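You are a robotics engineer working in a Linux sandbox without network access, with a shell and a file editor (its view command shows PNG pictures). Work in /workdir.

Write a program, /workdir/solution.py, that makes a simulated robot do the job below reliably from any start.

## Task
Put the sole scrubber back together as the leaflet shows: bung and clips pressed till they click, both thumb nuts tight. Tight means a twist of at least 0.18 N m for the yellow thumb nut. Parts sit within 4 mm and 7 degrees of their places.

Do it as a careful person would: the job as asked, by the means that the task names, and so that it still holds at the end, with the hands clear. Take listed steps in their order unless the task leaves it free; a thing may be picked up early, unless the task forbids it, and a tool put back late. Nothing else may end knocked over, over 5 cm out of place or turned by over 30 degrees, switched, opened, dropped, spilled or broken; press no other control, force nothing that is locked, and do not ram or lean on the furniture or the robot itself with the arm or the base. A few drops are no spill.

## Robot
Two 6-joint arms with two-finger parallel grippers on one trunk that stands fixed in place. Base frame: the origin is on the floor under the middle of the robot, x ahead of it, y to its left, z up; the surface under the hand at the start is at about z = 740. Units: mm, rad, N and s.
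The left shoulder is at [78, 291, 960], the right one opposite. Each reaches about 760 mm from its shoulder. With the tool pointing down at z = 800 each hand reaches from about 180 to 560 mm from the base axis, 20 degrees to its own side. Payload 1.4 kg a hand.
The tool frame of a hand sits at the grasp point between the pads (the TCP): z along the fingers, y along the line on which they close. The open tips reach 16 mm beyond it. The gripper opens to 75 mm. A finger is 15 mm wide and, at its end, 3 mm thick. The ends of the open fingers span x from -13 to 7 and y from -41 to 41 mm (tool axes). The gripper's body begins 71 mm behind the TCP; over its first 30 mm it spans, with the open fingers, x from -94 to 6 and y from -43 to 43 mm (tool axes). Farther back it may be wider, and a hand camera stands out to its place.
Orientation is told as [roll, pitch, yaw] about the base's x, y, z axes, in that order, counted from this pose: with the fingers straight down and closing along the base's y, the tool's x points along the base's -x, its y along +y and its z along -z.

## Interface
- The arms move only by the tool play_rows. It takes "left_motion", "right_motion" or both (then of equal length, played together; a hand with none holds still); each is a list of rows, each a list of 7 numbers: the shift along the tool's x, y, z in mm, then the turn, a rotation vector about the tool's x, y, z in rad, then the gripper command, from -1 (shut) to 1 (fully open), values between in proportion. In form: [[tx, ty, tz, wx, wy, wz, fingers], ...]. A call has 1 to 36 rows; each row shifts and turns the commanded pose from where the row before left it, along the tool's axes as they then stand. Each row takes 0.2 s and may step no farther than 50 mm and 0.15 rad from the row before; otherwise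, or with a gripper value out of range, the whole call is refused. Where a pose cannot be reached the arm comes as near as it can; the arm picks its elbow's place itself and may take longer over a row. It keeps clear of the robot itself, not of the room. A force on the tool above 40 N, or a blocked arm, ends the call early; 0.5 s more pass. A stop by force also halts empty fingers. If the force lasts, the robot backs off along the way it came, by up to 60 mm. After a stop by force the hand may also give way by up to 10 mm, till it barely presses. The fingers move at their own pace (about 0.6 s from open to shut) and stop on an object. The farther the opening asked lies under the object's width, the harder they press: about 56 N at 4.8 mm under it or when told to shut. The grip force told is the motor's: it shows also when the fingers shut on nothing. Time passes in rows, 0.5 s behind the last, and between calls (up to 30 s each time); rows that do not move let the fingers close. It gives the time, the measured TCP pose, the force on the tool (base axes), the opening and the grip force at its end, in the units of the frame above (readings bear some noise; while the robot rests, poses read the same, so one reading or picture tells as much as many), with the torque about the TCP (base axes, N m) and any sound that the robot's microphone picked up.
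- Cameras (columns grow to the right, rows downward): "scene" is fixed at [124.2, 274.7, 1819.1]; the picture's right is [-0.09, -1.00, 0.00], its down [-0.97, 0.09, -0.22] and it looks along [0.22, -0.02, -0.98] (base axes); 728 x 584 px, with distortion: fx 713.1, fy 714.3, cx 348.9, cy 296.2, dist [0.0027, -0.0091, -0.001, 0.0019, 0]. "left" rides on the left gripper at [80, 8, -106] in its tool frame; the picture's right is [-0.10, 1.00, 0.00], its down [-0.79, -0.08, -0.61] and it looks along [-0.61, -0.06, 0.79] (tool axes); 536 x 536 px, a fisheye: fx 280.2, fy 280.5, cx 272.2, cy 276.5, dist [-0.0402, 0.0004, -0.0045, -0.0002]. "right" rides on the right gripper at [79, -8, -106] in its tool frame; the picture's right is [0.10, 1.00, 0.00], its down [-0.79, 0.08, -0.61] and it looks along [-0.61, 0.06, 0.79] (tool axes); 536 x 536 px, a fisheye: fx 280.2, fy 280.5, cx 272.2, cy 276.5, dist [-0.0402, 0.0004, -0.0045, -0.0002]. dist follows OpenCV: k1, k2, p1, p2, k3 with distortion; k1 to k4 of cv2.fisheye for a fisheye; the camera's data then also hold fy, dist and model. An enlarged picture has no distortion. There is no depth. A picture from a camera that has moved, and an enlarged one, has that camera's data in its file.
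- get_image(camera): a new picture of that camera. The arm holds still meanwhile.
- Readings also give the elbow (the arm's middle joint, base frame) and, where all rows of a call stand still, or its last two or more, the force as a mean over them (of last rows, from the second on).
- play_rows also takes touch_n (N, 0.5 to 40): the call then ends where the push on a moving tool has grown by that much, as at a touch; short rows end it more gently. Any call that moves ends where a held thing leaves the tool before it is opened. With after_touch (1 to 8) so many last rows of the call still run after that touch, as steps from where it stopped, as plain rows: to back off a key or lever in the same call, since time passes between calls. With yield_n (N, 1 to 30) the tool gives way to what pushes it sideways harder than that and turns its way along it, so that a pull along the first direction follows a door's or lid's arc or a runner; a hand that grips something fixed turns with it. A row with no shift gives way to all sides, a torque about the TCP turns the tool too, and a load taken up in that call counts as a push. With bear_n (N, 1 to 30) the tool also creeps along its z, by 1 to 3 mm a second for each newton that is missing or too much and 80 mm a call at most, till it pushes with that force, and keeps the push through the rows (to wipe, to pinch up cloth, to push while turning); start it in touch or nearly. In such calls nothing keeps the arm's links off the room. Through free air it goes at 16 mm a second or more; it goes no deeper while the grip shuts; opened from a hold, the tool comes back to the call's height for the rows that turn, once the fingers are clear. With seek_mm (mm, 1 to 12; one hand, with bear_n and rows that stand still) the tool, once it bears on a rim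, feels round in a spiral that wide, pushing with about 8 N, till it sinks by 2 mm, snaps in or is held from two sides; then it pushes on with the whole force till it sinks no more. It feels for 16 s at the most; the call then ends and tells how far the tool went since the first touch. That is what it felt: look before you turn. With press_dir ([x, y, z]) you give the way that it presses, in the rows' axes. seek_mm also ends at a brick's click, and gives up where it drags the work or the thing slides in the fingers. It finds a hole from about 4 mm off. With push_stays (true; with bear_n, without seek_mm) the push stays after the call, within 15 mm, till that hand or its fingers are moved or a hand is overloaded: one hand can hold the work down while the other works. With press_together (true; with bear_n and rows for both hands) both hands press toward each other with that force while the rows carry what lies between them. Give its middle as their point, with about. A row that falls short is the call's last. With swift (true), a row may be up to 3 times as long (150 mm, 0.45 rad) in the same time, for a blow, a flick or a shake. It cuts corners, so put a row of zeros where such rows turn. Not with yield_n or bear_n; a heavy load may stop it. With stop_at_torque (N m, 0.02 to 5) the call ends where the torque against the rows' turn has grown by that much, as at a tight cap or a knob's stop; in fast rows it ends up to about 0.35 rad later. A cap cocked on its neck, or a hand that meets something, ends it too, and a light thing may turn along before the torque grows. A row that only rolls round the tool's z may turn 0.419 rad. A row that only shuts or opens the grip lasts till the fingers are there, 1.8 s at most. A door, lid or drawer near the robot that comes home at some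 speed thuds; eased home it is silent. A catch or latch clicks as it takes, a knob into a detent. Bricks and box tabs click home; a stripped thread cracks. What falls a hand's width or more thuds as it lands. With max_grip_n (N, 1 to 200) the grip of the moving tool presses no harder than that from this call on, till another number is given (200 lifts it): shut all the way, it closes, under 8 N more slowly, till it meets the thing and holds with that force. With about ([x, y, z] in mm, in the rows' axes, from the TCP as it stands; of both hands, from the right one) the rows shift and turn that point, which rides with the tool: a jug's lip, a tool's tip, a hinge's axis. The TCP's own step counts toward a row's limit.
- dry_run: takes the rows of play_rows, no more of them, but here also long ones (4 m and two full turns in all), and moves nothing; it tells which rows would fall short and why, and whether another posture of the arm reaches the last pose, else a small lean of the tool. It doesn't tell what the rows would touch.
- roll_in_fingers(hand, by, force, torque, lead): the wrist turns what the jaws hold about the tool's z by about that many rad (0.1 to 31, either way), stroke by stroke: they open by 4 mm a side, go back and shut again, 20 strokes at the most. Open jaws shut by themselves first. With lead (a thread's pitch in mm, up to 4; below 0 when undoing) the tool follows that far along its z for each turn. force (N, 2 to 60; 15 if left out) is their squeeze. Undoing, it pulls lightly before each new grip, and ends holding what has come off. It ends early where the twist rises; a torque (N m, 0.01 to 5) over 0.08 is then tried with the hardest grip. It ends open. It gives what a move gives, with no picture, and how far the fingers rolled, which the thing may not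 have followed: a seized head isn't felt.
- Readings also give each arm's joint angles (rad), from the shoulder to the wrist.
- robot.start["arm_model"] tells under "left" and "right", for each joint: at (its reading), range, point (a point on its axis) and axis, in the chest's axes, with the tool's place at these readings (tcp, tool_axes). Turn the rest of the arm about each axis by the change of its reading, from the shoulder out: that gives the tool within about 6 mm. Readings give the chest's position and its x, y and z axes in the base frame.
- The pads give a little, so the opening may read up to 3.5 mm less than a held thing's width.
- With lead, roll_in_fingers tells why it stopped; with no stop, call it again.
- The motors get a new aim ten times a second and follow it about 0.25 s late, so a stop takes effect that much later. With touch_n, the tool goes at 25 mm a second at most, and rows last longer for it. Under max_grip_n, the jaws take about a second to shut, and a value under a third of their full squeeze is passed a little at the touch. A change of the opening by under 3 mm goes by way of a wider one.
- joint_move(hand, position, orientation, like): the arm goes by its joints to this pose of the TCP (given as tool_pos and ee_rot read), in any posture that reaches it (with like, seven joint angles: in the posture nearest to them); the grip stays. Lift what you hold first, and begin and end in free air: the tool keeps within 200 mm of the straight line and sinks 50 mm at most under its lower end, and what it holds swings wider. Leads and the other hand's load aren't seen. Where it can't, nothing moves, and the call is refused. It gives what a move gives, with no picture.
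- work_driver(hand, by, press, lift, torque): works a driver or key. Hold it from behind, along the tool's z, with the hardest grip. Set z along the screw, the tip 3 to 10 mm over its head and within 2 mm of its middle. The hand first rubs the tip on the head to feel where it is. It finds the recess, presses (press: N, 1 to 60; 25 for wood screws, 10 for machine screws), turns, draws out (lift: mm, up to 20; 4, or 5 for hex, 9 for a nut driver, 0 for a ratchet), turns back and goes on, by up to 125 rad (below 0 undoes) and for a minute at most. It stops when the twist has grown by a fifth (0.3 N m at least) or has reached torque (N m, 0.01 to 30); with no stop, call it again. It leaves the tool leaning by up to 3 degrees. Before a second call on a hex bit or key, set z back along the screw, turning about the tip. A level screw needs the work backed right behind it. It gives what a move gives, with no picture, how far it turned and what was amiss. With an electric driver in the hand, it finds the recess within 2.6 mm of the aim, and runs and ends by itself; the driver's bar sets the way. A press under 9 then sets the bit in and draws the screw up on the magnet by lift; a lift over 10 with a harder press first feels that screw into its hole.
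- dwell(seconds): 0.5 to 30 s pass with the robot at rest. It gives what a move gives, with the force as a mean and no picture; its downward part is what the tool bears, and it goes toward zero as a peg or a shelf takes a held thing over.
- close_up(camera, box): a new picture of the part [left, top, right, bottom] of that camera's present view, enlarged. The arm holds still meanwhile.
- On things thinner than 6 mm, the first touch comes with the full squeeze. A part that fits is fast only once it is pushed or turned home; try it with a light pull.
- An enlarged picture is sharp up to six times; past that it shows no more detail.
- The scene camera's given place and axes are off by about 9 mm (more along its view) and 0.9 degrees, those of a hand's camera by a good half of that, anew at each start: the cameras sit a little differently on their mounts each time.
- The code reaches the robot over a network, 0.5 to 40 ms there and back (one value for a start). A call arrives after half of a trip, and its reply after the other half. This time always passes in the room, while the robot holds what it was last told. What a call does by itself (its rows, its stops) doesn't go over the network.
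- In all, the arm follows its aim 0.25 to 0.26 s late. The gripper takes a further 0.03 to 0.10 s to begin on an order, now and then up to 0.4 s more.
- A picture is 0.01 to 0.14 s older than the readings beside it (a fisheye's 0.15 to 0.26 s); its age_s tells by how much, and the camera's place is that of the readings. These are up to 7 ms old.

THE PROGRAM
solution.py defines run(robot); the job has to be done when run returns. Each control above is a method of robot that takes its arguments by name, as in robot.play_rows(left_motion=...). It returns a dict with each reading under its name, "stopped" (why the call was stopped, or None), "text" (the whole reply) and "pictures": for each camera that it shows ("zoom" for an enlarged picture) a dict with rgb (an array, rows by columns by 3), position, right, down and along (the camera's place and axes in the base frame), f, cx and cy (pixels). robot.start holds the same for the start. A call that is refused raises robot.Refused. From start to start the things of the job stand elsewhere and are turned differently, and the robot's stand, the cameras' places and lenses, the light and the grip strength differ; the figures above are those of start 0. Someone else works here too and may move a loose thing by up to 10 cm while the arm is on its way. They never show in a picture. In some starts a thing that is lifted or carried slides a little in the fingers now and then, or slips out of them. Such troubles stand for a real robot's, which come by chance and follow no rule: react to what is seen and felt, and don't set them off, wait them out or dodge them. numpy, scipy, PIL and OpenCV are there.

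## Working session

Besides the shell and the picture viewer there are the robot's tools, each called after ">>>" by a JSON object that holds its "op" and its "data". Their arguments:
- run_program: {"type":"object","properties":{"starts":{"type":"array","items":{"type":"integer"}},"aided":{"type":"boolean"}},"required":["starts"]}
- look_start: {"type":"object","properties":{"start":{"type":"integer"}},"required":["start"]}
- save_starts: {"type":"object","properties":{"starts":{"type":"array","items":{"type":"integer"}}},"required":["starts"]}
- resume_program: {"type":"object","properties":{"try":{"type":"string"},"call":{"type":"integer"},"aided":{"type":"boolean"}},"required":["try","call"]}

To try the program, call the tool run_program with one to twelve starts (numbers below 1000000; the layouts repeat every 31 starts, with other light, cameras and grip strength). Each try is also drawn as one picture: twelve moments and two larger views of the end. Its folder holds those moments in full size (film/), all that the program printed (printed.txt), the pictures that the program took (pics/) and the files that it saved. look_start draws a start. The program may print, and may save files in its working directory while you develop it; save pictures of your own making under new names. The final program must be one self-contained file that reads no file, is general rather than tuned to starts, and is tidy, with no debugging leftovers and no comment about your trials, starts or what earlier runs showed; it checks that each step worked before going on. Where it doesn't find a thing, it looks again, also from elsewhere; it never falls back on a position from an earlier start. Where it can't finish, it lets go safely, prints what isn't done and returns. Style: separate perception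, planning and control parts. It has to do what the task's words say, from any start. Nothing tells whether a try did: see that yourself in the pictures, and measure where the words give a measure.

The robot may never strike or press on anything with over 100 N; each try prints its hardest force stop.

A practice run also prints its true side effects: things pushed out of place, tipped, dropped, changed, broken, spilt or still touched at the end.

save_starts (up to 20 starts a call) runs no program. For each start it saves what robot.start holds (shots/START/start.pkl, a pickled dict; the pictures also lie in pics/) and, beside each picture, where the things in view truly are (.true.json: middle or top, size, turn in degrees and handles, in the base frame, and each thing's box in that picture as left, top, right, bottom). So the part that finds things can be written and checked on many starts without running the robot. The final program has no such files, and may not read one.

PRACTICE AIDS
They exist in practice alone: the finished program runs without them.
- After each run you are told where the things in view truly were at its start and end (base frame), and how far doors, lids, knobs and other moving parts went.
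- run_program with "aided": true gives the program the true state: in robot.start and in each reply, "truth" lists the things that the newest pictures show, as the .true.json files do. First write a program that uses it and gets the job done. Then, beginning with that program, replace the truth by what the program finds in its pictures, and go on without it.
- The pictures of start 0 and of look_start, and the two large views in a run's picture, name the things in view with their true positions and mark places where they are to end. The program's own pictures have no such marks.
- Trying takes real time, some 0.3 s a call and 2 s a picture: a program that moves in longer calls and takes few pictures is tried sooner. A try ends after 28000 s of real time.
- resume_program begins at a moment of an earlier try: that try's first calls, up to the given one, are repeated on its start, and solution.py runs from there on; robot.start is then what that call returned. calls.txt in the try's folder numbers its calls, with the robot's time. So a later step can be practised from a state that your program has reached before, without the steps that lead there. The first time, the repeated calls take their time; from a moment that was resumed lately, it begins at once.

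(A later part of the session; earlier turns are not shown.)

```bash
cd /workdir; ls; ls src; wc -l src/*
```

```text
ba.py
build.py
bundle.py
dev.py
exp
mont.py
pics
runs
shots
solution.py
src
start0
t1.py
t10.py
t11.py
t12.py
t13.py
t14.py
t15.py
t16.py
t17.py
t18.py
t2.py
t3.py
t4.py
t5.py
t6.py
t7.py
t8.py
t9.py
tmp
viz.py
a_geom.py
b_arm.py
c_solids.py
e_track.py
f_models.py
g_calib.py
h_find.py
p_plan.py
  173 src/a_geom.py
   63 src/b_arm.py
   88 src/c_solids.py
  280 src/e_track.py
  199 src/f_models.py
  133 src/g_calib.py
  158 src/h_find.py
  196 src/p_plan.py
 1290 total
```

```bash
cd /workdir; cat src/a_geom.py src/b_arm.py src/c_solids.py
```

```text
import functools
import itertools
import math
from dataclasses import dataclass

import cv2
import numpy as np
from scipy import ndimage
from scipy.spatial import ConvexHull
from scipy.spatial.transform import Rotation

# =============================================================================
# Geometry
# =============================================================================

UP = np.array([0.0, 0.0, 1.0])
TOOL_DOWN = np.diag([-1.0, 1.0, -1.0])
HANDS = ("left", "right")


def vec(*values):
    return np.array(values, float)


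def unit(v):
    return v / np.linalg.norm(v, axis=-1, keepdims=True)


def wrap(angle, period=2 * math.pi):
    return (angle + period / 2) % period - period / 2


def turn(rotvec):
    return cv2.Rodrigues(np.asarray(rotvec, float))[0]


def turn_z(angle):
    c, s = math.cos(angle), math.sin(angle)
    return np.array([[c, -s, 0.0], [s, c, 0.0], [0.0, 0.0, 1.0]])


def rotvec_of(R):
    return Rotation.from_matrix(R).as_rotvec()


class Pose:
    """A rigid placement: `a @ b` chains two, `pose(points)` maps points."""

    def __init__(self, R=None, p=None):
        self.R = np.eye(3) if R is None else np.asarray(R, float)
        self.p = np.zeros(3) if p is None else np.asarray(p, float)

    def __matmul__(self, other):
        return Pose(self.R @ other.R, self.R @ other.p + self.p)

    def __call__(self, points):
        return np.asarray(points, float) @ self.R.T + self.p

    def inv(self):
        return Pose(self.R.T, -self.R.T @ self.p)

    def shifted(self, step):
        return Pose(self.R, self.p + step)

    def turned(self, rotvec, about=None):
        """Turned in the outer frame about a point (its own origin by default)."""
        about = self.p if about is None else about
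        R = turn(rotvec)
        return Pose(R @ self.R, about + R @ (self.p - about))

    def toward(self, other, share):
        R = self.R @ turn(share * rotvec_of(self.R.T @ other.R))
        return Pose(R, self.p + share * (other.p - self.p))

    def gap(self, other):
        """Distance and angle to another pose."""
        return np.linalg.norm(other.p - self.p), np.linalg.norm(rotvec_of(self.R.T @ other.R))

    @property
    def yaw(self):
        return math.atan2(self.R[1, 0], self.R[0, 0])

    @property
    def lean(self):
        return math.acos(np.clip(self.R[2, 2], -1, 1))

    @property
    def twist(self):
        return np.concatenate([rotvec_of(self.R), self.p])

    def nudged(self, twist):
        return self @ Pose(turn(twist[:3]), twist[3:])


def upright(x, y, z, yaw=0.0):
    return Pose(turn_z(yaw), (x, y, z))


def tool_pose(position, yaw, tilt=0.0):
    """A tool that points down; a tilt above zero lowers its camera and points the fingers along the yaw."""
    return Pose(turn_z(yaw) @ turn((0, -tilt, 0)) @ TOOL_DOWN, position)


def grid(*ticks):
    return np.stack(np.meshgrid(*ticks, indexing="ij"), -1).reshape(-1, len(ticks)).astype(float)


def both_ways(reach, step):
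    return np.arange(-round(reach / step), round(reach / step) + 1) * step


class View:
    """A picture with its lens; `pose` takes camera axes (right, down, along) to the world."""

    def __init__(self, picture):
        self.rgb = np.ascontiguousarray(picture["rgb"], np.uint8)
        self.size = self.rgb.shape[1], self.rgb.shape[0]
        self.focal = vec(picture["f"], picture.get("fy", picture["f"]))
        self.centre = vec(picture["cx"], picture["cy"])
        self.dist = np.asarray(picture.get("dist", np.zeros(5)), float)
        self.fisheye = picture.get("model") == "fisheye"
        u, _, vt = np.linalg.svd(np.array([picture["right"], picture["down"], picture["along"]], float).T)
        self.pose = Pose(u @ vt, picture["position"])

    def pixels_of(self, local):
        """Pixels of points in camera axes."""
        x, y, z = np.moveaxis(np.asarray(local, float), -1, 0)
        if self.fisheye:
            r = np.hypot(x, y) + 1e-9
            angle = np.minimum(np.arctan2(r, z), 1.5)
            a2 = angle * angle
            k = self.dist
            scale = angle * (1 + a2 * (k[0] + a2 * (k[1] + a2 * (k[2] + a2 * k[3])))) / r
            flat = np.stack([x * scale, y * scale], -1)
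        else:
            z = np.maximum(z, 1e-3)
            x, y = np.clip(x / z, -3, 3), np.clip(y / z, -3, 3)
            r2 = np.minimum(x * x + y * y, 1.0)
            k1, k2, p1, p2, k3 = self.dist
            radial = 1 + r2 * (k1 + r2 * (k2 + r2 * k3))
            flat = np.stack([x * radial + 2 * p1 * x * y + p2 * (r2 + 2 * x * x),
                             y * radial + p1 * (r2 + 2 * y * y) + 2 * p2 * x * y], -1)
        return flat * self.focal + self.centre

    def rays_of(self, pixels):
        """Unit rays of pixels, in camera axes."""
        flat = (np.asarray(pixels, float) - self.centre) / self.focal
        if self.fisheye:
            r = np.linalg.norm(flat, axis=-1, keepdims=True) + 1e-9
            angle, k = r.copy(), self.dist
            for _ in range(8):
                a2 = np.minimum(angle * angle, 2.2)
                angle = r / (1 + a2 * (k[0] + a2 * (k[1] + a2 * (k[2] + a2 * k[3]))))
            return np.concatenate([flat / r * np.sin(angle), np.cos(angle)], -1)
        ray = np.concatenate([flat, np.ones_like(flat[..., :1])], -1)
        if self.dist.any():
            for _ in range(4):
                ray[..., :2] += flat - (self.pixels_of(ray) - self.centre) / self.focal
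        return unit(ray)

    def project(self, points):
        return self.pixels_of(self.pose.inv()(points))

    def on_level(self, pixels, z):
        """World points where the rays of pixels meet the level z."""
        rays = self.rays_of(pixels) @ self.pose.R.T
        return self.pose.p + rays * ((z - self.pose.p[2]) / np.minimum(rays[..., 2:], -1e-3))

    def inside(self, pixels, margin=2.0):
        ok = np.all((pixels >= margin) & (pixels <= np.subtract(self.size, 1 + margin)), axis=-1)
        if self.fisheye:
            ok &= np.linalg.norm((pixels - self.centre) / self.focal, axis=-1) < 0.98
        return ok


class Kinematics:
    """Closed-form kinematics of one arm, built from the robot's own arm model."""

    JOINTS = [0, 1, 3, 4, 5, 6]

    def __init__(self, start, hand):
        model = start["arm_model"][hand]
        chest = Pose(np.array(start["chest axes"], float).T, start["chest position"])
        self.at = np.array(model["at"])[self.JOINTS]
        self.limits = np.array(model["range"])[self.JOINTS]
        self.points = chest(np.array(model["point"])[self.JOINTS])
        self.axes = unit(np.array(model["axis"])[self.JOINTS] @ chest.R.T)
        u, _, vt = np.linalg.svd(chest.R @ np.array(model["tool_axes"]).T)
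        self.tool = Pose(u @ vt, chest(model["tcp"]))
        self.foot = self.points[0]
        self.roll_sense = np.sign(self.axes[5] @ self.tool.R[:, 2])
        self.normal = self.axes[1]
        self.radial = np.cross(self.normal, UP)
        self.cross = self.points[4] + self.axes[4] * ((self.points[5] - self.points[4]) @ self.axes[4])
        self.shoulder, elbow, wrist, cross = (self._flat(p - self.foot) for p in (*self.points[1:4], self.cross))
        self.upper, self.fore, self.palm = elbow - self.shoulder, wrist - elbow, cross - wrist

    def _flat(self, v):
        return v @ UP + 1j * (v @ self.radial)

    def tool_at(self, q):
        R, p = np.eye(3), np.zeros(3)
        for point, axis, angle in zip(self.points, self.axes, q - self.at):
            step = turn(axis * angle)
            R, p = R @ step, p + R @ (point - step @ point)
        return Pose(R, p) @ self.tool

    def solve(self, R, p):
        """Joint angles for stacks of tool poses, and how many mm of reach are left at each."""
        change = R @ self.tool.R.T
        cross = p + change @ (self.cross - self.tool.p) - self.foot
        swing = wrap(np.arctan2(cross[:, 1], cross[:, 0]) - math.atan2(self.radial[1], self.radial[0]))
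        change = Rotation.from_rotvec(-swing[:, None] * UP).as_matrix() @ change
        yaw_axis, roll_axis = self.axes[4], self.axes[5]
        roll_now = change @ roll_axis
        side = np.cross(yaw_axis, roll_axis) @ self.normal
        lean = math.atan2(roll_axis @ self.normal, abs(side))
        yaw = (np.arcsin(np.clip(roll_now @ self.normal, -1, 1)) - lean) * np.sign(side)
        yawed = Rotation.from_rotvec(yaw[:, None] * yaw_axis).as_matrix()
        pitch = np.angle(self._flat(roll_now) / self._flat(yawed @ roll_axis))
        pitched = Rotation.from_rotvec(pitch[:, None] * self.normal).as_matrix()
        roll = Rotation.from_matrix(np.swapaxes(pitched @ yawed, 1, 2) @ change).as_rotvec() @ roll_axis
        wrist = cross[:, 2] + 1j * np.hypot(cross[:, 0], cross[:, 1]) - self.palm * np.exp(1j * pitch) - self.shoulder
        a, b, span = abs(self.upper), abs(self.fore), np.abs(wrist)
        bend = np.arccos(np.clip((span ** 2 - a * a - b * b) / (2 * a * b), -1, 1))
        lift = wrap(np.angle(wrist) - np.angle(a + b * np.exp(1j * bend)) - np.angle(self.upper))
        elbow = bend - np.angle(self.fore / self.upper)
        q = self.at + np.stack([swing * self.axes[0, 2], lift, elbow, pitch - lift - elbow, yaw, roll], -1)
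        return wrap(q), a + b - span

    def room(self, q):
        """How far the nearest joint is from its stop, counting a degree as 3 mm."""
        return np.degrees(np.minimum(q - self.limits[:, 0], self.limits[:, 1] - q).min(axis=-1)) * 3

    def joints_of(self, pose):
        return self.solve(pose.R[None], pose.p[None])[0][0]


class Solid:
    """A convex body. `top` and `side` tell how strongly its faces show the colour looked for (nan: unknown)."""

    def __init__(self, corners, top=math.nan, side=math.nan):
        self.corners = np.asarray(corners, float)
        self.top, self.side = top, side
        hull = ConvexHull(self.corners)
        self.planes = hull.equations[np.unique(hull.equations.round(4), axis=0, return_index=True)[1]]
        self.middle = (self.corners.min(0) + self.corners.max(0)) / 2
        self.radius = np.linalg.norm(self.corners - self.middle, axis=1).max()
        face, slot = np.nonzero(hull.neighbors > np.arange(len(hull.neighbors))[:, None])
        sides = np.stack([hull.equations[face, :3], hull.equations[hull.neighbors[face, slot], :3]], 1)
        ends = np.stack([hull.simplices[face, (slot + 1) % 3], hull.simplices[face, (slot + 2) % 3]], 1)
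        bent = np.sum(sides[:, 0] * sides[:, 1], axis=1) < 0.9999
        self.ends, self.sides = self.corners[ends[bent]], sides[bent]
        self.triangles = self.corners[hull.simplices]

    def placed(self, pose):
        return Solid(pose(self.corners), self.top, self.side)

    def skin(self, spacing):
        """Points all over the surface, corners first."""
        count = math.ceil(4 * self.radius / spacing)
        shares = grid(range(count + 1), range(count + 1)) / count
        shares = np.column_stack([shares, 1 - shares.sum(axis=1)])
        points = np.vstack([self.corners, (shares[shares[:, 2] > -1e-9] @ self.triangles).reshape(-1, 3)])
        return points[np.unique(np.round(points / spacing), axis=0, return_index=True)[1]]

    def depth(self, points):
        """Roughly the distance of points from the body, below zero inside it."""
        return (points @ self.planes[:, :3].T + self.planes[:, 3]).max(axis=-1)

    def hit(self, eye, rays, swell=0.0):
        """How far each ray goes before it enters the body (inf if never), and whether through the top."""
        reach, on_top = np.full(len(rays), np.inf), np.zeros(len(rays), bool)
        to_middle = self.middle - eye
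        near = np.nonzero(to_middle @ to_middle - (rays @ to_middle) ** 2 < (self.radius + 2 * swell) ** 2)[0]
        slope = rays[near] @ self.planes[:, :3].T + 1e-12
        at = -(self.planes[:, :3] @ eye + self.planes[:, 3] - swell) / slope
        entries = np.where(slope < 0, at, -np.inf)
        first = entries.max(axis=1)
        struck = (first > 0) & (first <= np.where(slope > 0, at, np.inf).min(axis=1))
        reach[near[struck]] = first[struck]
        on_top[near] = self.planes[entries.argmax(axis=1), 2] > 0.6
        return reach, on_top

    def outline(self, eye, spacing):
        """Points, directions and lengths of the pieces of crease and silhouette that face the eye."""
        facing = np.einsum("ekj,ej->ek", self.sides, eye - self.ends[:, 0]) > 0
        crease = np.sum(self.sides[:, 0] * self.sides[:, 1], axis=1) < 0.85
        ends = self.ends[(facing[:, 0] != facing[:, 1]) | (crease & facing[:, 0])]
        span = ends[:, 1] - ends[:, 0]
        length = np.linalg.norm(span, axis=1)
        counts = np.maximum(np.round(length / spacing).astype(int), 1)
        edge = np.repeat(np.arange(len(ends)), counts)
        share = (np.arange(len(edge)) - np.repeat(np.cumsum(counts) - counts, counts) + 0.5) / counts[edge]
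        return ends[edge, 0] + share[:, None] * span[edge], unit(span[edge]), (length / counts)[edge]


def block(x, y, z, *shades):
    return Solid([(a, b, c) for a in x for b in y for c in z], *shades)


def ring_points(radius, z, centre=(0.0, 0.0), count=24):
    angles = np.arange(count) * 2 * math.pi / count
    radius = radius * 2 / (1 + math.cos(math.pi / count))
    return np.stack([centre[0] + radius * np.cos(angles), centre[1] + radius * np.sin(angles), np.full(count, z)], 1)


def drum(radius, z, *shades, centre=(0.0, 0.0), top_radius=None):
    return Solid(np.vstack([ring_points(radius, z[0], centre), ring_points(top_radius or radius, z[1], centre)]), *shades)


def shaft(radius, x, *shades):
    return Solid(np.vstack([ring_points(radius, x[0]), ring_points(radius, x[1])])[:, ::-1], *shades)


def cast(solids, eye, rays, swell=0.0):
    """Distance to the first solid along each ray, and that face's shade (0 where there is none)."""
    reach, shade = np.full(len(rays), np.inf), np.zeros(len(rays))
    for solid in solids:
        at, on_top = solid.hit(eye, rays, swell)
        nearer = at < reach
        reach[nearer] = at[nearer]
        shade[nearer] = np.where(on_top[nearer], solid.top, solid.side)
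    return reach, shade
```

```bash
cd /workdir; cat src/e_track.py src/f_models.py
```

```text
# =============================================================================
# Perception: fitting shapes to pictures
# =============================================================================


def white_of(rgb):
    """The colour that plain light grey has in a picture."""
    pixels = rgb[::4, ::4].reshape(-1, 3).astype(np.float32)
    high = pixels.max(axis=1)
    grey = (high - pixels.min(axis=1) < 0.22 * high) & (high > np.percentile(high, 55)) & (high < 250)
    return np.median(pixels[grey], axis=0) if grey.sum() > 50 else np.full(3, 150, np.float32)


def sample(image, pixels):
    flat = np.asarray(pixels, np.float32).reshape(-1, 2)
    values = ndimage.map_coordinates(image, flat[:, ::-1].T, order=1, mode="nearest")
    return values.reshape(np.shape(pixels)[:-1])


class Shot:
    """A placed view with the screens, as (solids, pose) pairs, that may hide things in it."""

    CELL = 4

    def __init__(self, view, white, screens=()):
        self.view, self.white, self.screens = view, white, list(screens)
        self.images, self.depth = {}, None

    @property
    def eye(self):
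        return self.view.pose.p

    def behind(self, screens):
        """The same picture with further screens."""
        other = Shot(self.view, self.white, self.screens + list(screens))
        other.images = self.images
        return other

    def image(self, colour, blur=0.0):
        """How strongly each pixel shows a colour, 1 being its usual strength."""
        if (colour, blur) not in self.images:
            if blur:
                image = cv2.GaussianBlur(np.clip(self.image(colour), 0, 1), (0, 0), blur)
            elif colour.hue is None:
                image = np.clip(1 - (self.view.rgb / self.white).mean(axis=2) / colour.strength, 0, 1)
            else:
                hue, saturation, value = cv2.split(cv2.cvtColor(self.view.rgb / self.white, cv2.COLOR_RGB2HSV))
                match = np.clip(3 - 2 * np.abs(wrap(hue - colour.hue, 360)) / colour.width, 0, 1)
                image = match * saturation * value / colour.strength
            self.images[colour, blur] = image.astype(np.float32)
        return self.images[colour, blur]

    def scale(self, point):
        """Pixels per millimetre at a point."""
        pixels = self.view.project(point + np.vstack([np.zeros(3), self.view.pose.R.T[:2]]))
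        return np.linalg.norm(pixels[1:] - pixels[0], axis=1).mean()

    def reach(self, rays, swell):
        reach = np.full(len(rays), np.inf)
        for solids, pose in self.screens:
            reach = np.minimum(reach, cast(solids, pose.inv()(self.eye), rays @ pose.R, swell)[0])
        return reach

    def hides(self, points, swell=1.5):
        return self.reach(unit(points - self.eye), swell) < np.linalg.norm(points - self.eye, axis=1) - swell

    def look_up(self, image, points):
        """An image's values at many points, and which of them are in sight."""
        if self.depth is None:
            columns, rows = (np.arange(0, size, self.CELL) + self.CELL / 2 for size in self.view.size)
            rays = self.view.rays_of(grid(columns, rows)) @ self.view.pose.R.T
            self.depth = self.reach(rays, 1.0).reshape(len(columns), len(rows))
        local = self.view.pose.inv()(points)
        pixels = self.view.pixels_of(local)
        seen = self.view.inside(pixels) & (local[..., 2] > 0)
        column, row = np.moveaxis(np.round(pixels * seen[..., None]).astype(int), -1, 0)
        seen &= np.linalg.norm(local, axis=-1) < self.depth[column // self.CELL, row // self.CELL] + 8
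        return image[row, column], seen

    def flattened(self, image, plane, half, step):
        """An image laid onto the x-y plane of a pose, with where it is in sight and the points that it stands for."""
        ticks = both_ways(half, step)
        points = plane(grid(ticks, ticks, [0])).reshape(len(ticks), len(ticks), 3)
        values, seen = self.look_up(image, points)
        return values * seen, seen, points


class Matches:
    """Points of a shape, each tied along a direction in the picture to the pixel where it was found."""

    def __init__(self, view, points, found, normals, weights, expected):
        self.view, self.points, self.found, self.normals = view, points, found, normals
        self.weights, self.expected = weights, expected

    def misfit(self, pose):
        return np.sum((self.view.project(pose(self.points)) - self.found) * self.normals, axis=1)


class Shape:
    """Solids that show one colour."""

    def __init__(self, colour, solids):
        self.colour, self.solids = colour, solids
        corners = np.vstack([solid.corners for solid in solids])
        self.low, self.high = corners.min(axis=0), corners.max(axis=0)
        self.middle, self.size = (self.low + self.high) / 2, (self.high - self.low).max()

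    def probes(self, eye, count):
        """Points on and round the shape, as seen from an eye, with the shade expected at each."""
        rim = 0.2 * np.median(self.high - self.low)
        aims = np.random.default_rng(0).uniform(self.low - rim, self.high + rim, (count, 3))
        rays = unit(aims - eye)
        reach, shade = cast(self.solids, eye, rays)
        nearest = min(np.linalg.norm(self.middle - eye) - 0.3 * self.size, reach.min())
        points = eye + rays * np.where(np.isfinite(reach), reach, nearest)[:, None]
        return points[np.isfinite(shade)], shade[np.isfinite(shade)]

    def match(self, shot, pose, radius):
        """Ties each piece of visible edge to the nearest fitting step in the picture."""
        view = shot.view
        eye, scale = pose.inv()(shot.eye), shot.scale(pose(self.middle))
        outlines = [solid.outline(eye, np.clip(5 / scale, 0.8, 5)) for solid in self.solids]
        points, along, length = (np.concatenate(column) for column in zip(*outlines))
        across = unit(np.cross(unit(points - eye), along) + 1e-9)
        reach, shade = cast(self.solids, eye, unit(np.vstack([points + 0.25 * across, points - 0.25 * across]) - eye))
        step = np.nan_to_num(np.subtract(*shade.reshape(2, -1)))
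        pixels = view.project(pose(points))
        keep = reach.reshape(2, -1).min(axis=0) > np.linalg.norm(points - eye, axis=1) - 2.0
        keep &= (np.abs(step) > 0.25) & view.inside(pixels, 3)
        keep[keep] = ~shot.hides(pose(points[keep]))
        points, along, across, length, step, pixels = (a[keep] for a in (points, along, across, length, step, pixels))
        tangents = view.project(pose(points + along)) - pixels
        stretch = np.linalg.norm(tangents, axis=1) + 1e-9
        tangents /= stretch[:, None]
        normals = tangents[:, ::-1] * (1, -1)
        normals *= np.sign(np.sum((view.project(pose(points + across)) - pixels) * normals, axis=1) * step)[:, None]
        offsets, slopes = nearest_steps(shot.image(self.colour), pixels, tangents, normals, radius)
        expected = np.abs(step) * np.minimum(length * stretch / 4, 1.0)
        weights = expected * np.clip(slopes / (0.12 * np.abs(step)) - 0.25, 0, 1)
        return Matches(view, points, pixels + offsets[:, None] * normals, normals, weights, expected)


class Dots(Shape):
    """A plate with dark dots on its top face."""

    def __init__(self, colour, solids, dots, radius):
        super().__init__(colour, solids)
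        self.dots, self.radius = dots, radius
        self.window = grid(both_ways(2 * radius, 0.5), both_ways(2 * radius, 0.5), [0])
        self.window = self.window[np.linalg.norm(self.window, axis=1) < 1.8 * radius]

    def match(self, shot, pose, radius):
        """Ties each visible dot to the middle of the dark spot beside it."""
        view, image = shot.view, shot.image(self.colour)
        dots = self.dots[view.inside(view.project(pose(self.dots)), 8)]
        dots = dots[~shot.hides(pose(dots), self.radius + 1)]
        spots, off_middle = dots.copy(), np.linalg.norm(self.window, axis=1) / self.radius
        for _ in range(3):
            dark = sample(image, view.project(pose(spots[:, None] + self.window)))
            plate = np.median(dark[:, off_middle > 1.3], axis=1)
            contrast = np.percentile(dark, 88, axis=1) - plate
            mass = np.clip((dark - plate[:, None]) / (contrast[:, None] + 1e-3) - 0.3, 0, 0.4) + 1e-6
            spots += mass @ self.window / mass.sum(axis=1, keepdims=True)
        roundness = mass[:, off_middle < 0.8].mean(axis=1) - mass[:, off_middle > 1.3].mean(axis=1)
        weights = np.clip(contrast / 0.06 - 0.5, 0, 1) * np.clip(roundness / 0.1 - 2, 0, 1)
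        return Matches(view, np.repeat(dots, 2, axis=0), np.repeat(view.project(pose(spots)), 2, axis=0),
                       np.tile(np.eye(2), (len(dots), 1)), np.repeat(2 * weights, 2), np.full(2 * len(dots), 2.0))

    def search(self, shot, plane, half, yaws, step):
        """The best match of the dots on the plane of a pose, among turns about its z, and its likeness."""
        level = self.dots[0, 2]
        dark, seen, points = shot.flattened(shot.image(self.colour), plane @ upright(0, 0, level), half, step)
        dark = cv2.GaussianBlur(dark.astype(np.float32), (0, 0), 1.0 / step)
        disc = cv2.getStructuringElement(cv2.MORPH_ELLIPSE, (2 * round(1.7 * self.radius / step) + 1,) * 2)
        spots = np.minimum(cv2.morphologyEx(dark, cv2.MORPH_TOPHAT, disc), 0.2) * cv2.erode(seen.astype(np.uint8), disc)
        reach = round(0.55 * self.size / step)
        rough = np.random.default_rng(0).normal(0, 0.02, spots.shape).astype(np.float32)
        best = plane, -1.0
        for yaw in yaws:
            stamp = np.zeros((2 * reach + 1,) * 2, np.float32)
            for x, y, _ in self.dots @ turn_z(yaw).T / step + reach:
                cv2.circle(stamp, (round(16 * y), round(16 * x)), round(16 * self.radius / step), 1.0, -1, shift=4)
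            _, score, _, (column, row) = cv2.minMaxLoc(cv2.matchTemplate(spots + rough, stamp, cv2.TM_CCOEFF_NORMED))
            if score > best[1]:
                best = Pose(plane.R @ turn_z(yaw), points[row + reach, column + reach]) @ upright(0, 0, -level), score
        return best


def nearest_steps(image, pixels, tangents, normals, radius):
    """How far along each normal the image rises most steeply nearby, and how steeply."""
    offsets = both_ways(radius + 2, 0.5)
    lines = pixels[:, None] + offsets[:, None] * normals[:, None]
    profile = sum(sample(image, lines + k * tangents[:, None]) for k in (-1, 0, 1)) / 3
    slope = ndimage.gaussian_filter1d(profile, 1.6, axis=1, order=1, mode="nearest") * 2
    peaks = np.zeros_like(slope)
    peaks[:, 1:-1] = slope[:, 1:-1] * ((slope[:, 1:-1] >= slope[:, :-2]) & (slope[:, 1:-1] > slope[:, 2:]))
    best = np.clip(np.argmax(peaks * np.exp(-0.5 * (offsets / (0.8 * radius)) ** 2), axis=1), 1, len(offsets) - 2)
    rows = np.arange(len(best))
    before, peak, after = (slope[rows, best + k] for k in (-1, 0, 1))
    shift = np.clip(0.5 * (before - after) / np.minimum(before - 2 * peak + after, -1e-9), -1, 1)
    return offsets[best] + 0.5 * shift, peaks[rows, best]


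@dataclass
class Fit:
    """A pose, the share of the shape's edges that were found there, their amount, and the pose's covariance."""
    pose: Pose
    share: float
    amount: float
    covariance: np.ndarray


def spread_of(angles, lengths, axes=np.eye(3)):
    """The covariance of a pose that may be off by so much about and along some axes."""
    both = np.kron(np.eye(2), axes)
    return both @ np.diag(np.square([*np.broadcast_to(angles, 3), *np.broadcast_to(lengths, 3)])) @ both.T


def fit_shape(shot, shape, guess, spread, radii, start=None):
    """Refines a shape's pose; `spread` is the guess's covariance in the shape's axes, `radii` are in pixels."""
    trust = np.linalg.inv(spread)
    change = (guess.inv() @ (start or guess)).twist
    steps = np.diag([1e-4] * 3 + [1e-2] * 3)
    for radius in radii:
        matches = shape.match(shot, guess.nudged(change), radius)
        if matches.weights.sum() < 3:
            return Fit(guess.nudged(change), 0.0, 0.0, spread)
        error = matches.misfit(guess.nudged(change))
        slopes = np.stack([(matches.misfit(guess.nudged(change + step)) - error) / step.max() for step in steps], 1)
        move = np.zeros(6)
        for scale in np.geomspace(radius / 2, max(radius / 8, 0.45), 5):
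            firm = matches.weights / (1 + ((error + slopes @ move) / scale) ** 2) ** 2 / (3 * scale) ** 2
            sure = (slopes.T * firm) @ slopes + trust
            move = -np.linalg.solve(sure, (slopes.T * firm) @ error + trust @ change)
        change = change + move
    pose = guess.nudged(change)
    amount = matches.weights[np.abs(matches.misfit(pose)) < max(1.2, radii[-1] / 2.5)].sum()
    return Fit(pose, amount / matches.expected.sum(), amount, np.linalg.inv(sure))


def likeness(shot, shape, points, shade):
    """Correlation of the picture with the expected shades for stacks of probes, less where they are hidden."""
    blur = np.clip(round(0.02 * shape.size * shot.scale(points.reshape(-1, 3).mean(axis=0))), 1, 3)
    values, seen = shot.look_up(shot.image(shape.colour, blur), points)
    share = seen / (seen.sum(axis=-1, keepdims=True) + 1e-6)
    values = values - np.sum(share * values, axis=-1, keepdims=True)
    shade = shade - np.sum(share * shade, axis=-1, keepdims=True)
    scatter = (np.sum(share * values ** 2, axis=-1) + 0.006) * (np.sum(share * shade ** 2, axis=-1) + 0.003)
    return np.sum(share * values * shade, axis=-1) / np.sqrt(scatter) * np.minimum(seen.mean(axis=-1) / 0.6, 1) ** 0.5


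def search(shots, shape, poses, shifts, count=300):
    """The most likely among some poses, each moved by some shifts, and its likeness."""
    best = poses[0], -1.0
    for pose in poses:
        scores = np.zeros(len(shifts))
        for shot in shots:
            points, shade = shape.probes(pose.inv()(shot.eye), count)
            scores += likeness(shot, shape, pose(points) + shifts[:, None], shade) / len(shots)
        if scores.max() > best[1]:
            best = pose.shifted(shifts[scores.argmax()]), scores.max()
    return best


def level_shifts(reach, step):
    return grid(both_ways(reach, step), both_ways(reach, step), [0])


def search_round_eye(shot, shape, guess, reach):
    """The most likely among turns of a guess round the camera, by up to `reach` rad, and its likeness."""
    points, shade = shape.probes(guess.inv()(shot.eye), 900)
    spokes, best = guess(points) - shot.eye, np.zeros(3)
    for ticks in (both_ways(reach, reach / 4), both_ways(reach / 6, reach / 12)):
        turns = best + grid(ticks, ticks, ticks)
        turned = spokes @ np.swapaxes(Rotation.from_rotvec(turns).as_matrix(), 1, 2)
        scores = likeness(shot, shape, shot.eye + turned, shade)
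        best = turns[scores.argmax()]
    return guess.turned(best, shot.eye), scores.max()


# =============================================================================
# What the things look like
#
# The work frame lies in the middle of the scrubber's top face, with x toward the soap ring and y toward the studs.
# A part's frame lies in the middle of its underside, the roller's in the middle of its axle.
# =============================================================================


@dataclass(frozen=True)
class Colour:
    """A hue in degrees with its width and usual chroma; without a hue, darkness below that brightness."""
    hue: float
    width: float
    strength: float


RED, ORANGE, YELLOW = Colour(3, 10, 0.75), Colour(21, 7, 0.85), Colour(45, 7, 0.85)
GREEN, TEAL, BLUE = Colour(155, 12, 0.3), Colour(186, 18, 0.38), Colour(223, 14, 0.25)
WOOD, PRINT = Colour(33, 7, 0.5), Colour(176, 18, 0.17)
DARK, DULL = Colour(None, 0, 0.75), Colour(None, 0, 1.6)
ANY = math.nan

TABLE = -68.0
TABLE_HEIGHT = 740.0
BOARD_TOP = TABLE + 9
WELL_Y = -39.0
STUDS = ((-85.0, 50.25), (85.0, 50.25))
STUD_TOP = 72.0
RING = (113.05, -51.55)
BUTTON = (-113.05, -54.65)
WIDE_OPEN = 75.0

# A finger from tip to root: tool z, x of its back edge, and its inner and outer face's distance from the pad.
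FINGER = ((16, -6, 0, 2.5), (0, -20, 0.6, 4.8), (-13, -32, 1, 7.7), (-32, -55, 4, 15), (-45, -80, 5.4, 20.7))
ROLL_AXIS = vec(-44, 0, 0)


@functools.lru_cache(maxsize=None)
def finger_solids(opening):
    return [Solid([(x, side * (opening / 2 + y), z) for z, back, *faces in pair for x in (7, back) for y in faces], 1, 1)
            for side in (-1, 1) for pair in zip(FINGER, FINGER[1:])]


@functools.lru_cache(maxsize=None)
def palm_solids(opening):
    carriers = [block((-98, 9), (side * (opening / 2 - 1), side * (opening / 2 + 29)), (-58, -45)) for side in (-1, 1)]
    return carriers + [block((-97, 9), (-47, 47), (-86, -56)), drum(29, (-200, -86), centre=ROLL_AXIS[:2])]


def gripper_solids(opening):
    return finger_solids(round(opening)) + palm_solids(round(opening))


CAMERA_SOLIDS = [block((72, 103), (-23, 23), (-136, -104)), block((-15, 75), (-12, 12), (-135, -95))]
ROLL_MOTOR = block((-141, -70), (-30, 30), (-205, -135))
TRUNK = [block((-75, 158), (-425, 425), (860, 898))] + [drum(50, (898, 1010), centre=(60, y)) for y in (-300, 300)]


def housing(*shades):
    return [block((-137.6, -56), (-87.8, 87.8), (-60, -0.55), *shades),
            block((56, 137.6), (-87.8, 87.8), (-60, -0.55), *shades),
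            block((-56, 56), (-87.8, -77.75), (-60, -0.55), *shades),
            block((-56, 56), (0.4, 87.8), (-60, -0.55), *shades)]


SCRUBBER = Shape(TEAL, [
    *housing(1, 0.55),
    block((-138.6, 138.6), (-88.8, 88.8), (TABLE, -60), 0, 0),
    block((-56, 56), (-77.75, 0.4), (-60, -26)),
    *(block((-39.7, 39.7), (y - 2.05, y + 2.05), (0, 1.7), 0, 0) for y in 17.05 + 16 * np.arange(4)),
    drum(8.7, (0, 4.1), 0, 0, centre=BUTTON),
    drum(21.2, (0, 20.2), 0, 0, centre=RING),
    drum(17.2, (19.2, 20.5), centre=RING),
    *(drum(13.1, (0, 4), 0, ANY, centre=stud) for stud in STUDS),
    *(drum(6, (0, 76), centre=stud) for stud in STUDS),
    *(block((side * 58, side * 82), (-51, -25), (0, 22)) for side in (-1, 1))])

SCRUBBER_BODY = [
    *housing(),
    block((-139, 139), (-89, 89), (TABLE, -52)),
    block((-160, 160), (-13, 13), (TABLE, TABLE + 7)),
    block((-40, 40), (15, 67), (0, 2)),
    drum(12, (0, 7), centre=BUTTON),
    drum(21.2, (0, 20.2), centre=RING),
    *(drum(13.1, (0, 4), centre=stud) for stud in STUDS),
    *(drum(4.75, (0, STUD_TOP), centre=stud) for stud in STUDS),
    *(block((side * x[0], side * x[1]), (WELL_Y - y, WELL_Y + y), z) for side in (-1, 1)
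      for x, y, z in (((50, 56), 39, (-52, -35)), ((60, 72), 10, (0, 18)), ((76, 79), 11.5, (0, 15))))]

# The leaflet's frame lies under the middle of its lower edge. Each drawing: middle and half size on the sheet.
SHEET = Pose(turn((math.radians(69), 0, 0)), (0, 3, 8))
DRAWINGS = ((-152, 221, 40, 26), (-51, 216, 49, 27), (50, 216, 46, 27), (151, 214, 36, 24), (-151, 127, 36, 24),
            (-50, 124, 32, 21), (50, 124, 32, 21), (151, 126, 36, 23), (-100, 47, 43, 28), (102, 45, 53, 33))
LEAFLET = Shape(PRINT, [block((x - w, x + w), (y - h, y + h), (-1, 0), 1, 1) for x, y, w, h in DRAWINGS])
LEAFLET_BODY = Solid([(x, y, z) for x in (-214, 214) for y, z in ((-2, 0), (106, 290), (147, 290), (147, 0))])
WALL = block((-1500, 1500), (150, 400), (0, 1200))
TABLE_TOP = block((-1500, 1500), (-1500, 1500), (TABLE - 40, TABLE))

ON_SIDE = turn((0, math.pi / 2, 0))
ON_BACK = turn((math.pi / 2, 0, 0))
ON_HEAD = turn((math.pi, 0, 0))
ROUND = [turn_z(angle) for angle in np.arange(24) * math.pi / 12]
TWO_WAYS = [np.eye(3), turn_z(math.pi)]


@dataclass(eq=False)
class Hold:
    """A way to grip a part: the tool's yaw on it, the height of the fingertips on it, and its width there."""
    yaw: float
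    tips: float
    width: float
    cost: float = 0.0


@dataclass(eq=False)
class Kind:
    """A sort of thing: its looks and body, the turns that leave it alike, the ways it can rest, and its seats.

    `entry` is how far above a seat it first meets the scrubber, and `push` the force that takes it home.
    """
    name: str
    shape: Shape
    body: list
    alike: list
    rests: list
    holds: tuple = ()
    seats: tuple = ()
    entry: float = 0.0
    push: float = 0.0
    clicks: bool = False

    def __post_init__(self):
        self.corners = np.vstack([solid.corners for solid in self.body])
        self.skin = np.vstack([solid.skin(6) for solid in self.body])
        self.middle = (self.corners.min(axis=0) + self.corners.max(axis=0)) / 2

    def resting(self, R, x, y, level):
        """Its pose when turned by R, with its middle over x, y and its lowest point on a level."""
        middle = R @ self.middle
        return Pose(R, (x - middle[0], y - middle[1], level - (self.corners @ R[2]).min()))


def bung():
    solids = [drum(11, (8, 22), 1, 0.6), drum(7, (0, 8))]
    return Kind("drain bung", Shape(RED, solids), solids, ROUND, [np.eye(3), ON_SIDE, ON_HEAD],
                holds=(Hold(0, 11, 22),), seats=(upright(0, WELL_Y, -60),), entry=8, push=20, clicks=True)


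def sieve():
    solids = [block((-55, 55), (-38, 38), (0, 2)), block((-3, 3), (-15, 15), (2, 16))]
    dots = grid([-5, -4, -3, -2, -1, 1, 2, 3, 4, 5], range(-3, 4), [0]) * 9.17 + (0, 0, 2)
    return Kind("sieve", Dots(DULL, solids, dots, 2.3), solids, TWO_WAYS, [np.eye(3)],
                holds=(Hold(math.pi / 2, 5, 6),), seats=(upright(0, WELL_Y, -35),), entry=35, push=6)


def roller():
    solids = [shaft(23, (-50.5, 50.5), 1, 1), shaft(4, (-74.5, 74.5), 0, 0)]
    alike = [flip @ turn((angle, 0, 0)) for flip in TWO_WAYS for angle in np.arange(24) * math.pi / 12]
    return Kind("roller brush", Shape(BLUE, solids), solids, alike, [np.eye(3)],
                holds=(Hold(0, -8, 47),), seats=(upright(0, WELL_Y, 8),), entry=14, push=6)


def clip():
    solids = [block((-8.55, 8.55), (-14, 14), (18.2, 26.7), 1, 0.65),
              *(block((-8.55, 8.55), (side * 10.3, side * 14), (0, 18.2), 0.65, 0.65) for side in (-1, 1))]
    return Kind("axle clip", Shape(ORANGE, solids), solids, TWO_WAYS, [np.eye(3), ON_SIDE, ON_BACK, ON_HEAD],
                holds=(Hold(0, 11, 28), Hold(math.pi / 2, 17.5, 17, 0.3)),
                seats=(upright(-66, WELL_Y, 0), upright(66, WELL_Y, 0)), entry=18, push=20, clicks=True)


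def brush():
    solids = [drum(15, (52, 55), 0, 0.6), drum(5, (54.5, 55.05), 0.6, 0.6), drum(26, (4, 52), 1, 1)]
    return Kind("side brush", Shape(DARK, solids), [drum(27, (3, 53)), drum(15, (0, 55))], ROUND, [np.eye(3), ON_SIDE],
                holds=(Hold(0, 28, 55),), seats=tuple(upright(*stud, 4) for stud in STUDS), entry=68, push=6)


def nut():
    solids = [drum(14.4, (4, 16), 1, 0.6), drum(4.1, (15.5, 16.05), 0.25, 0.25), drum(8, (0, 4))]
    return Kind("thumb nut", Shape(YELLOW, solids), solids, ROUND, [np.eye(3), ON_SIDE, ON_HEAD],
                holds=(Hold(0, 4.5, 29),), seats=tuple(upright(*stud, 59) for stud in STUDS), entry=13, push=6)


def bottle():
    solids = [drum(17, (0, 2.2), 0.7, 0.7), drum(17, (2.2, 56.6), 0, 0), drum(17, (56.6, 58.2), 1, 1),
              drum(17, (58.2, 69.2), 1, 1, top_radius=11.4), drum(11.3, (69.2, 85), 0, 0)]
    return Kind("soap bottle", Shape(GREEN, solids), [drum(17, (0, 62)), drum(11.3, (62, 85))], ROUND,
                [np.eye(3), ON_SIDE], holds=(Hold(0, 38, 34), Hold(0, 70, 22.5, 0.3)), seats=(upright(*RING, 0),),
                entry=20, push=6)


def board():
    solids = [block((-75, 75), (-70, 70), (0, 9), 1, 0.7)]
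    return Kind("board", Shape(WOOD, solids), solids, TWO_WAYS, [np.eye(3)])


STEPS = BUNG, SIEVE, ROLLER, CLIP, BRUSH, NUT, BOTTLE = bung(), sieve(), roller(), clip(), brush(), nut(), bottle()
BOARD = board()
```

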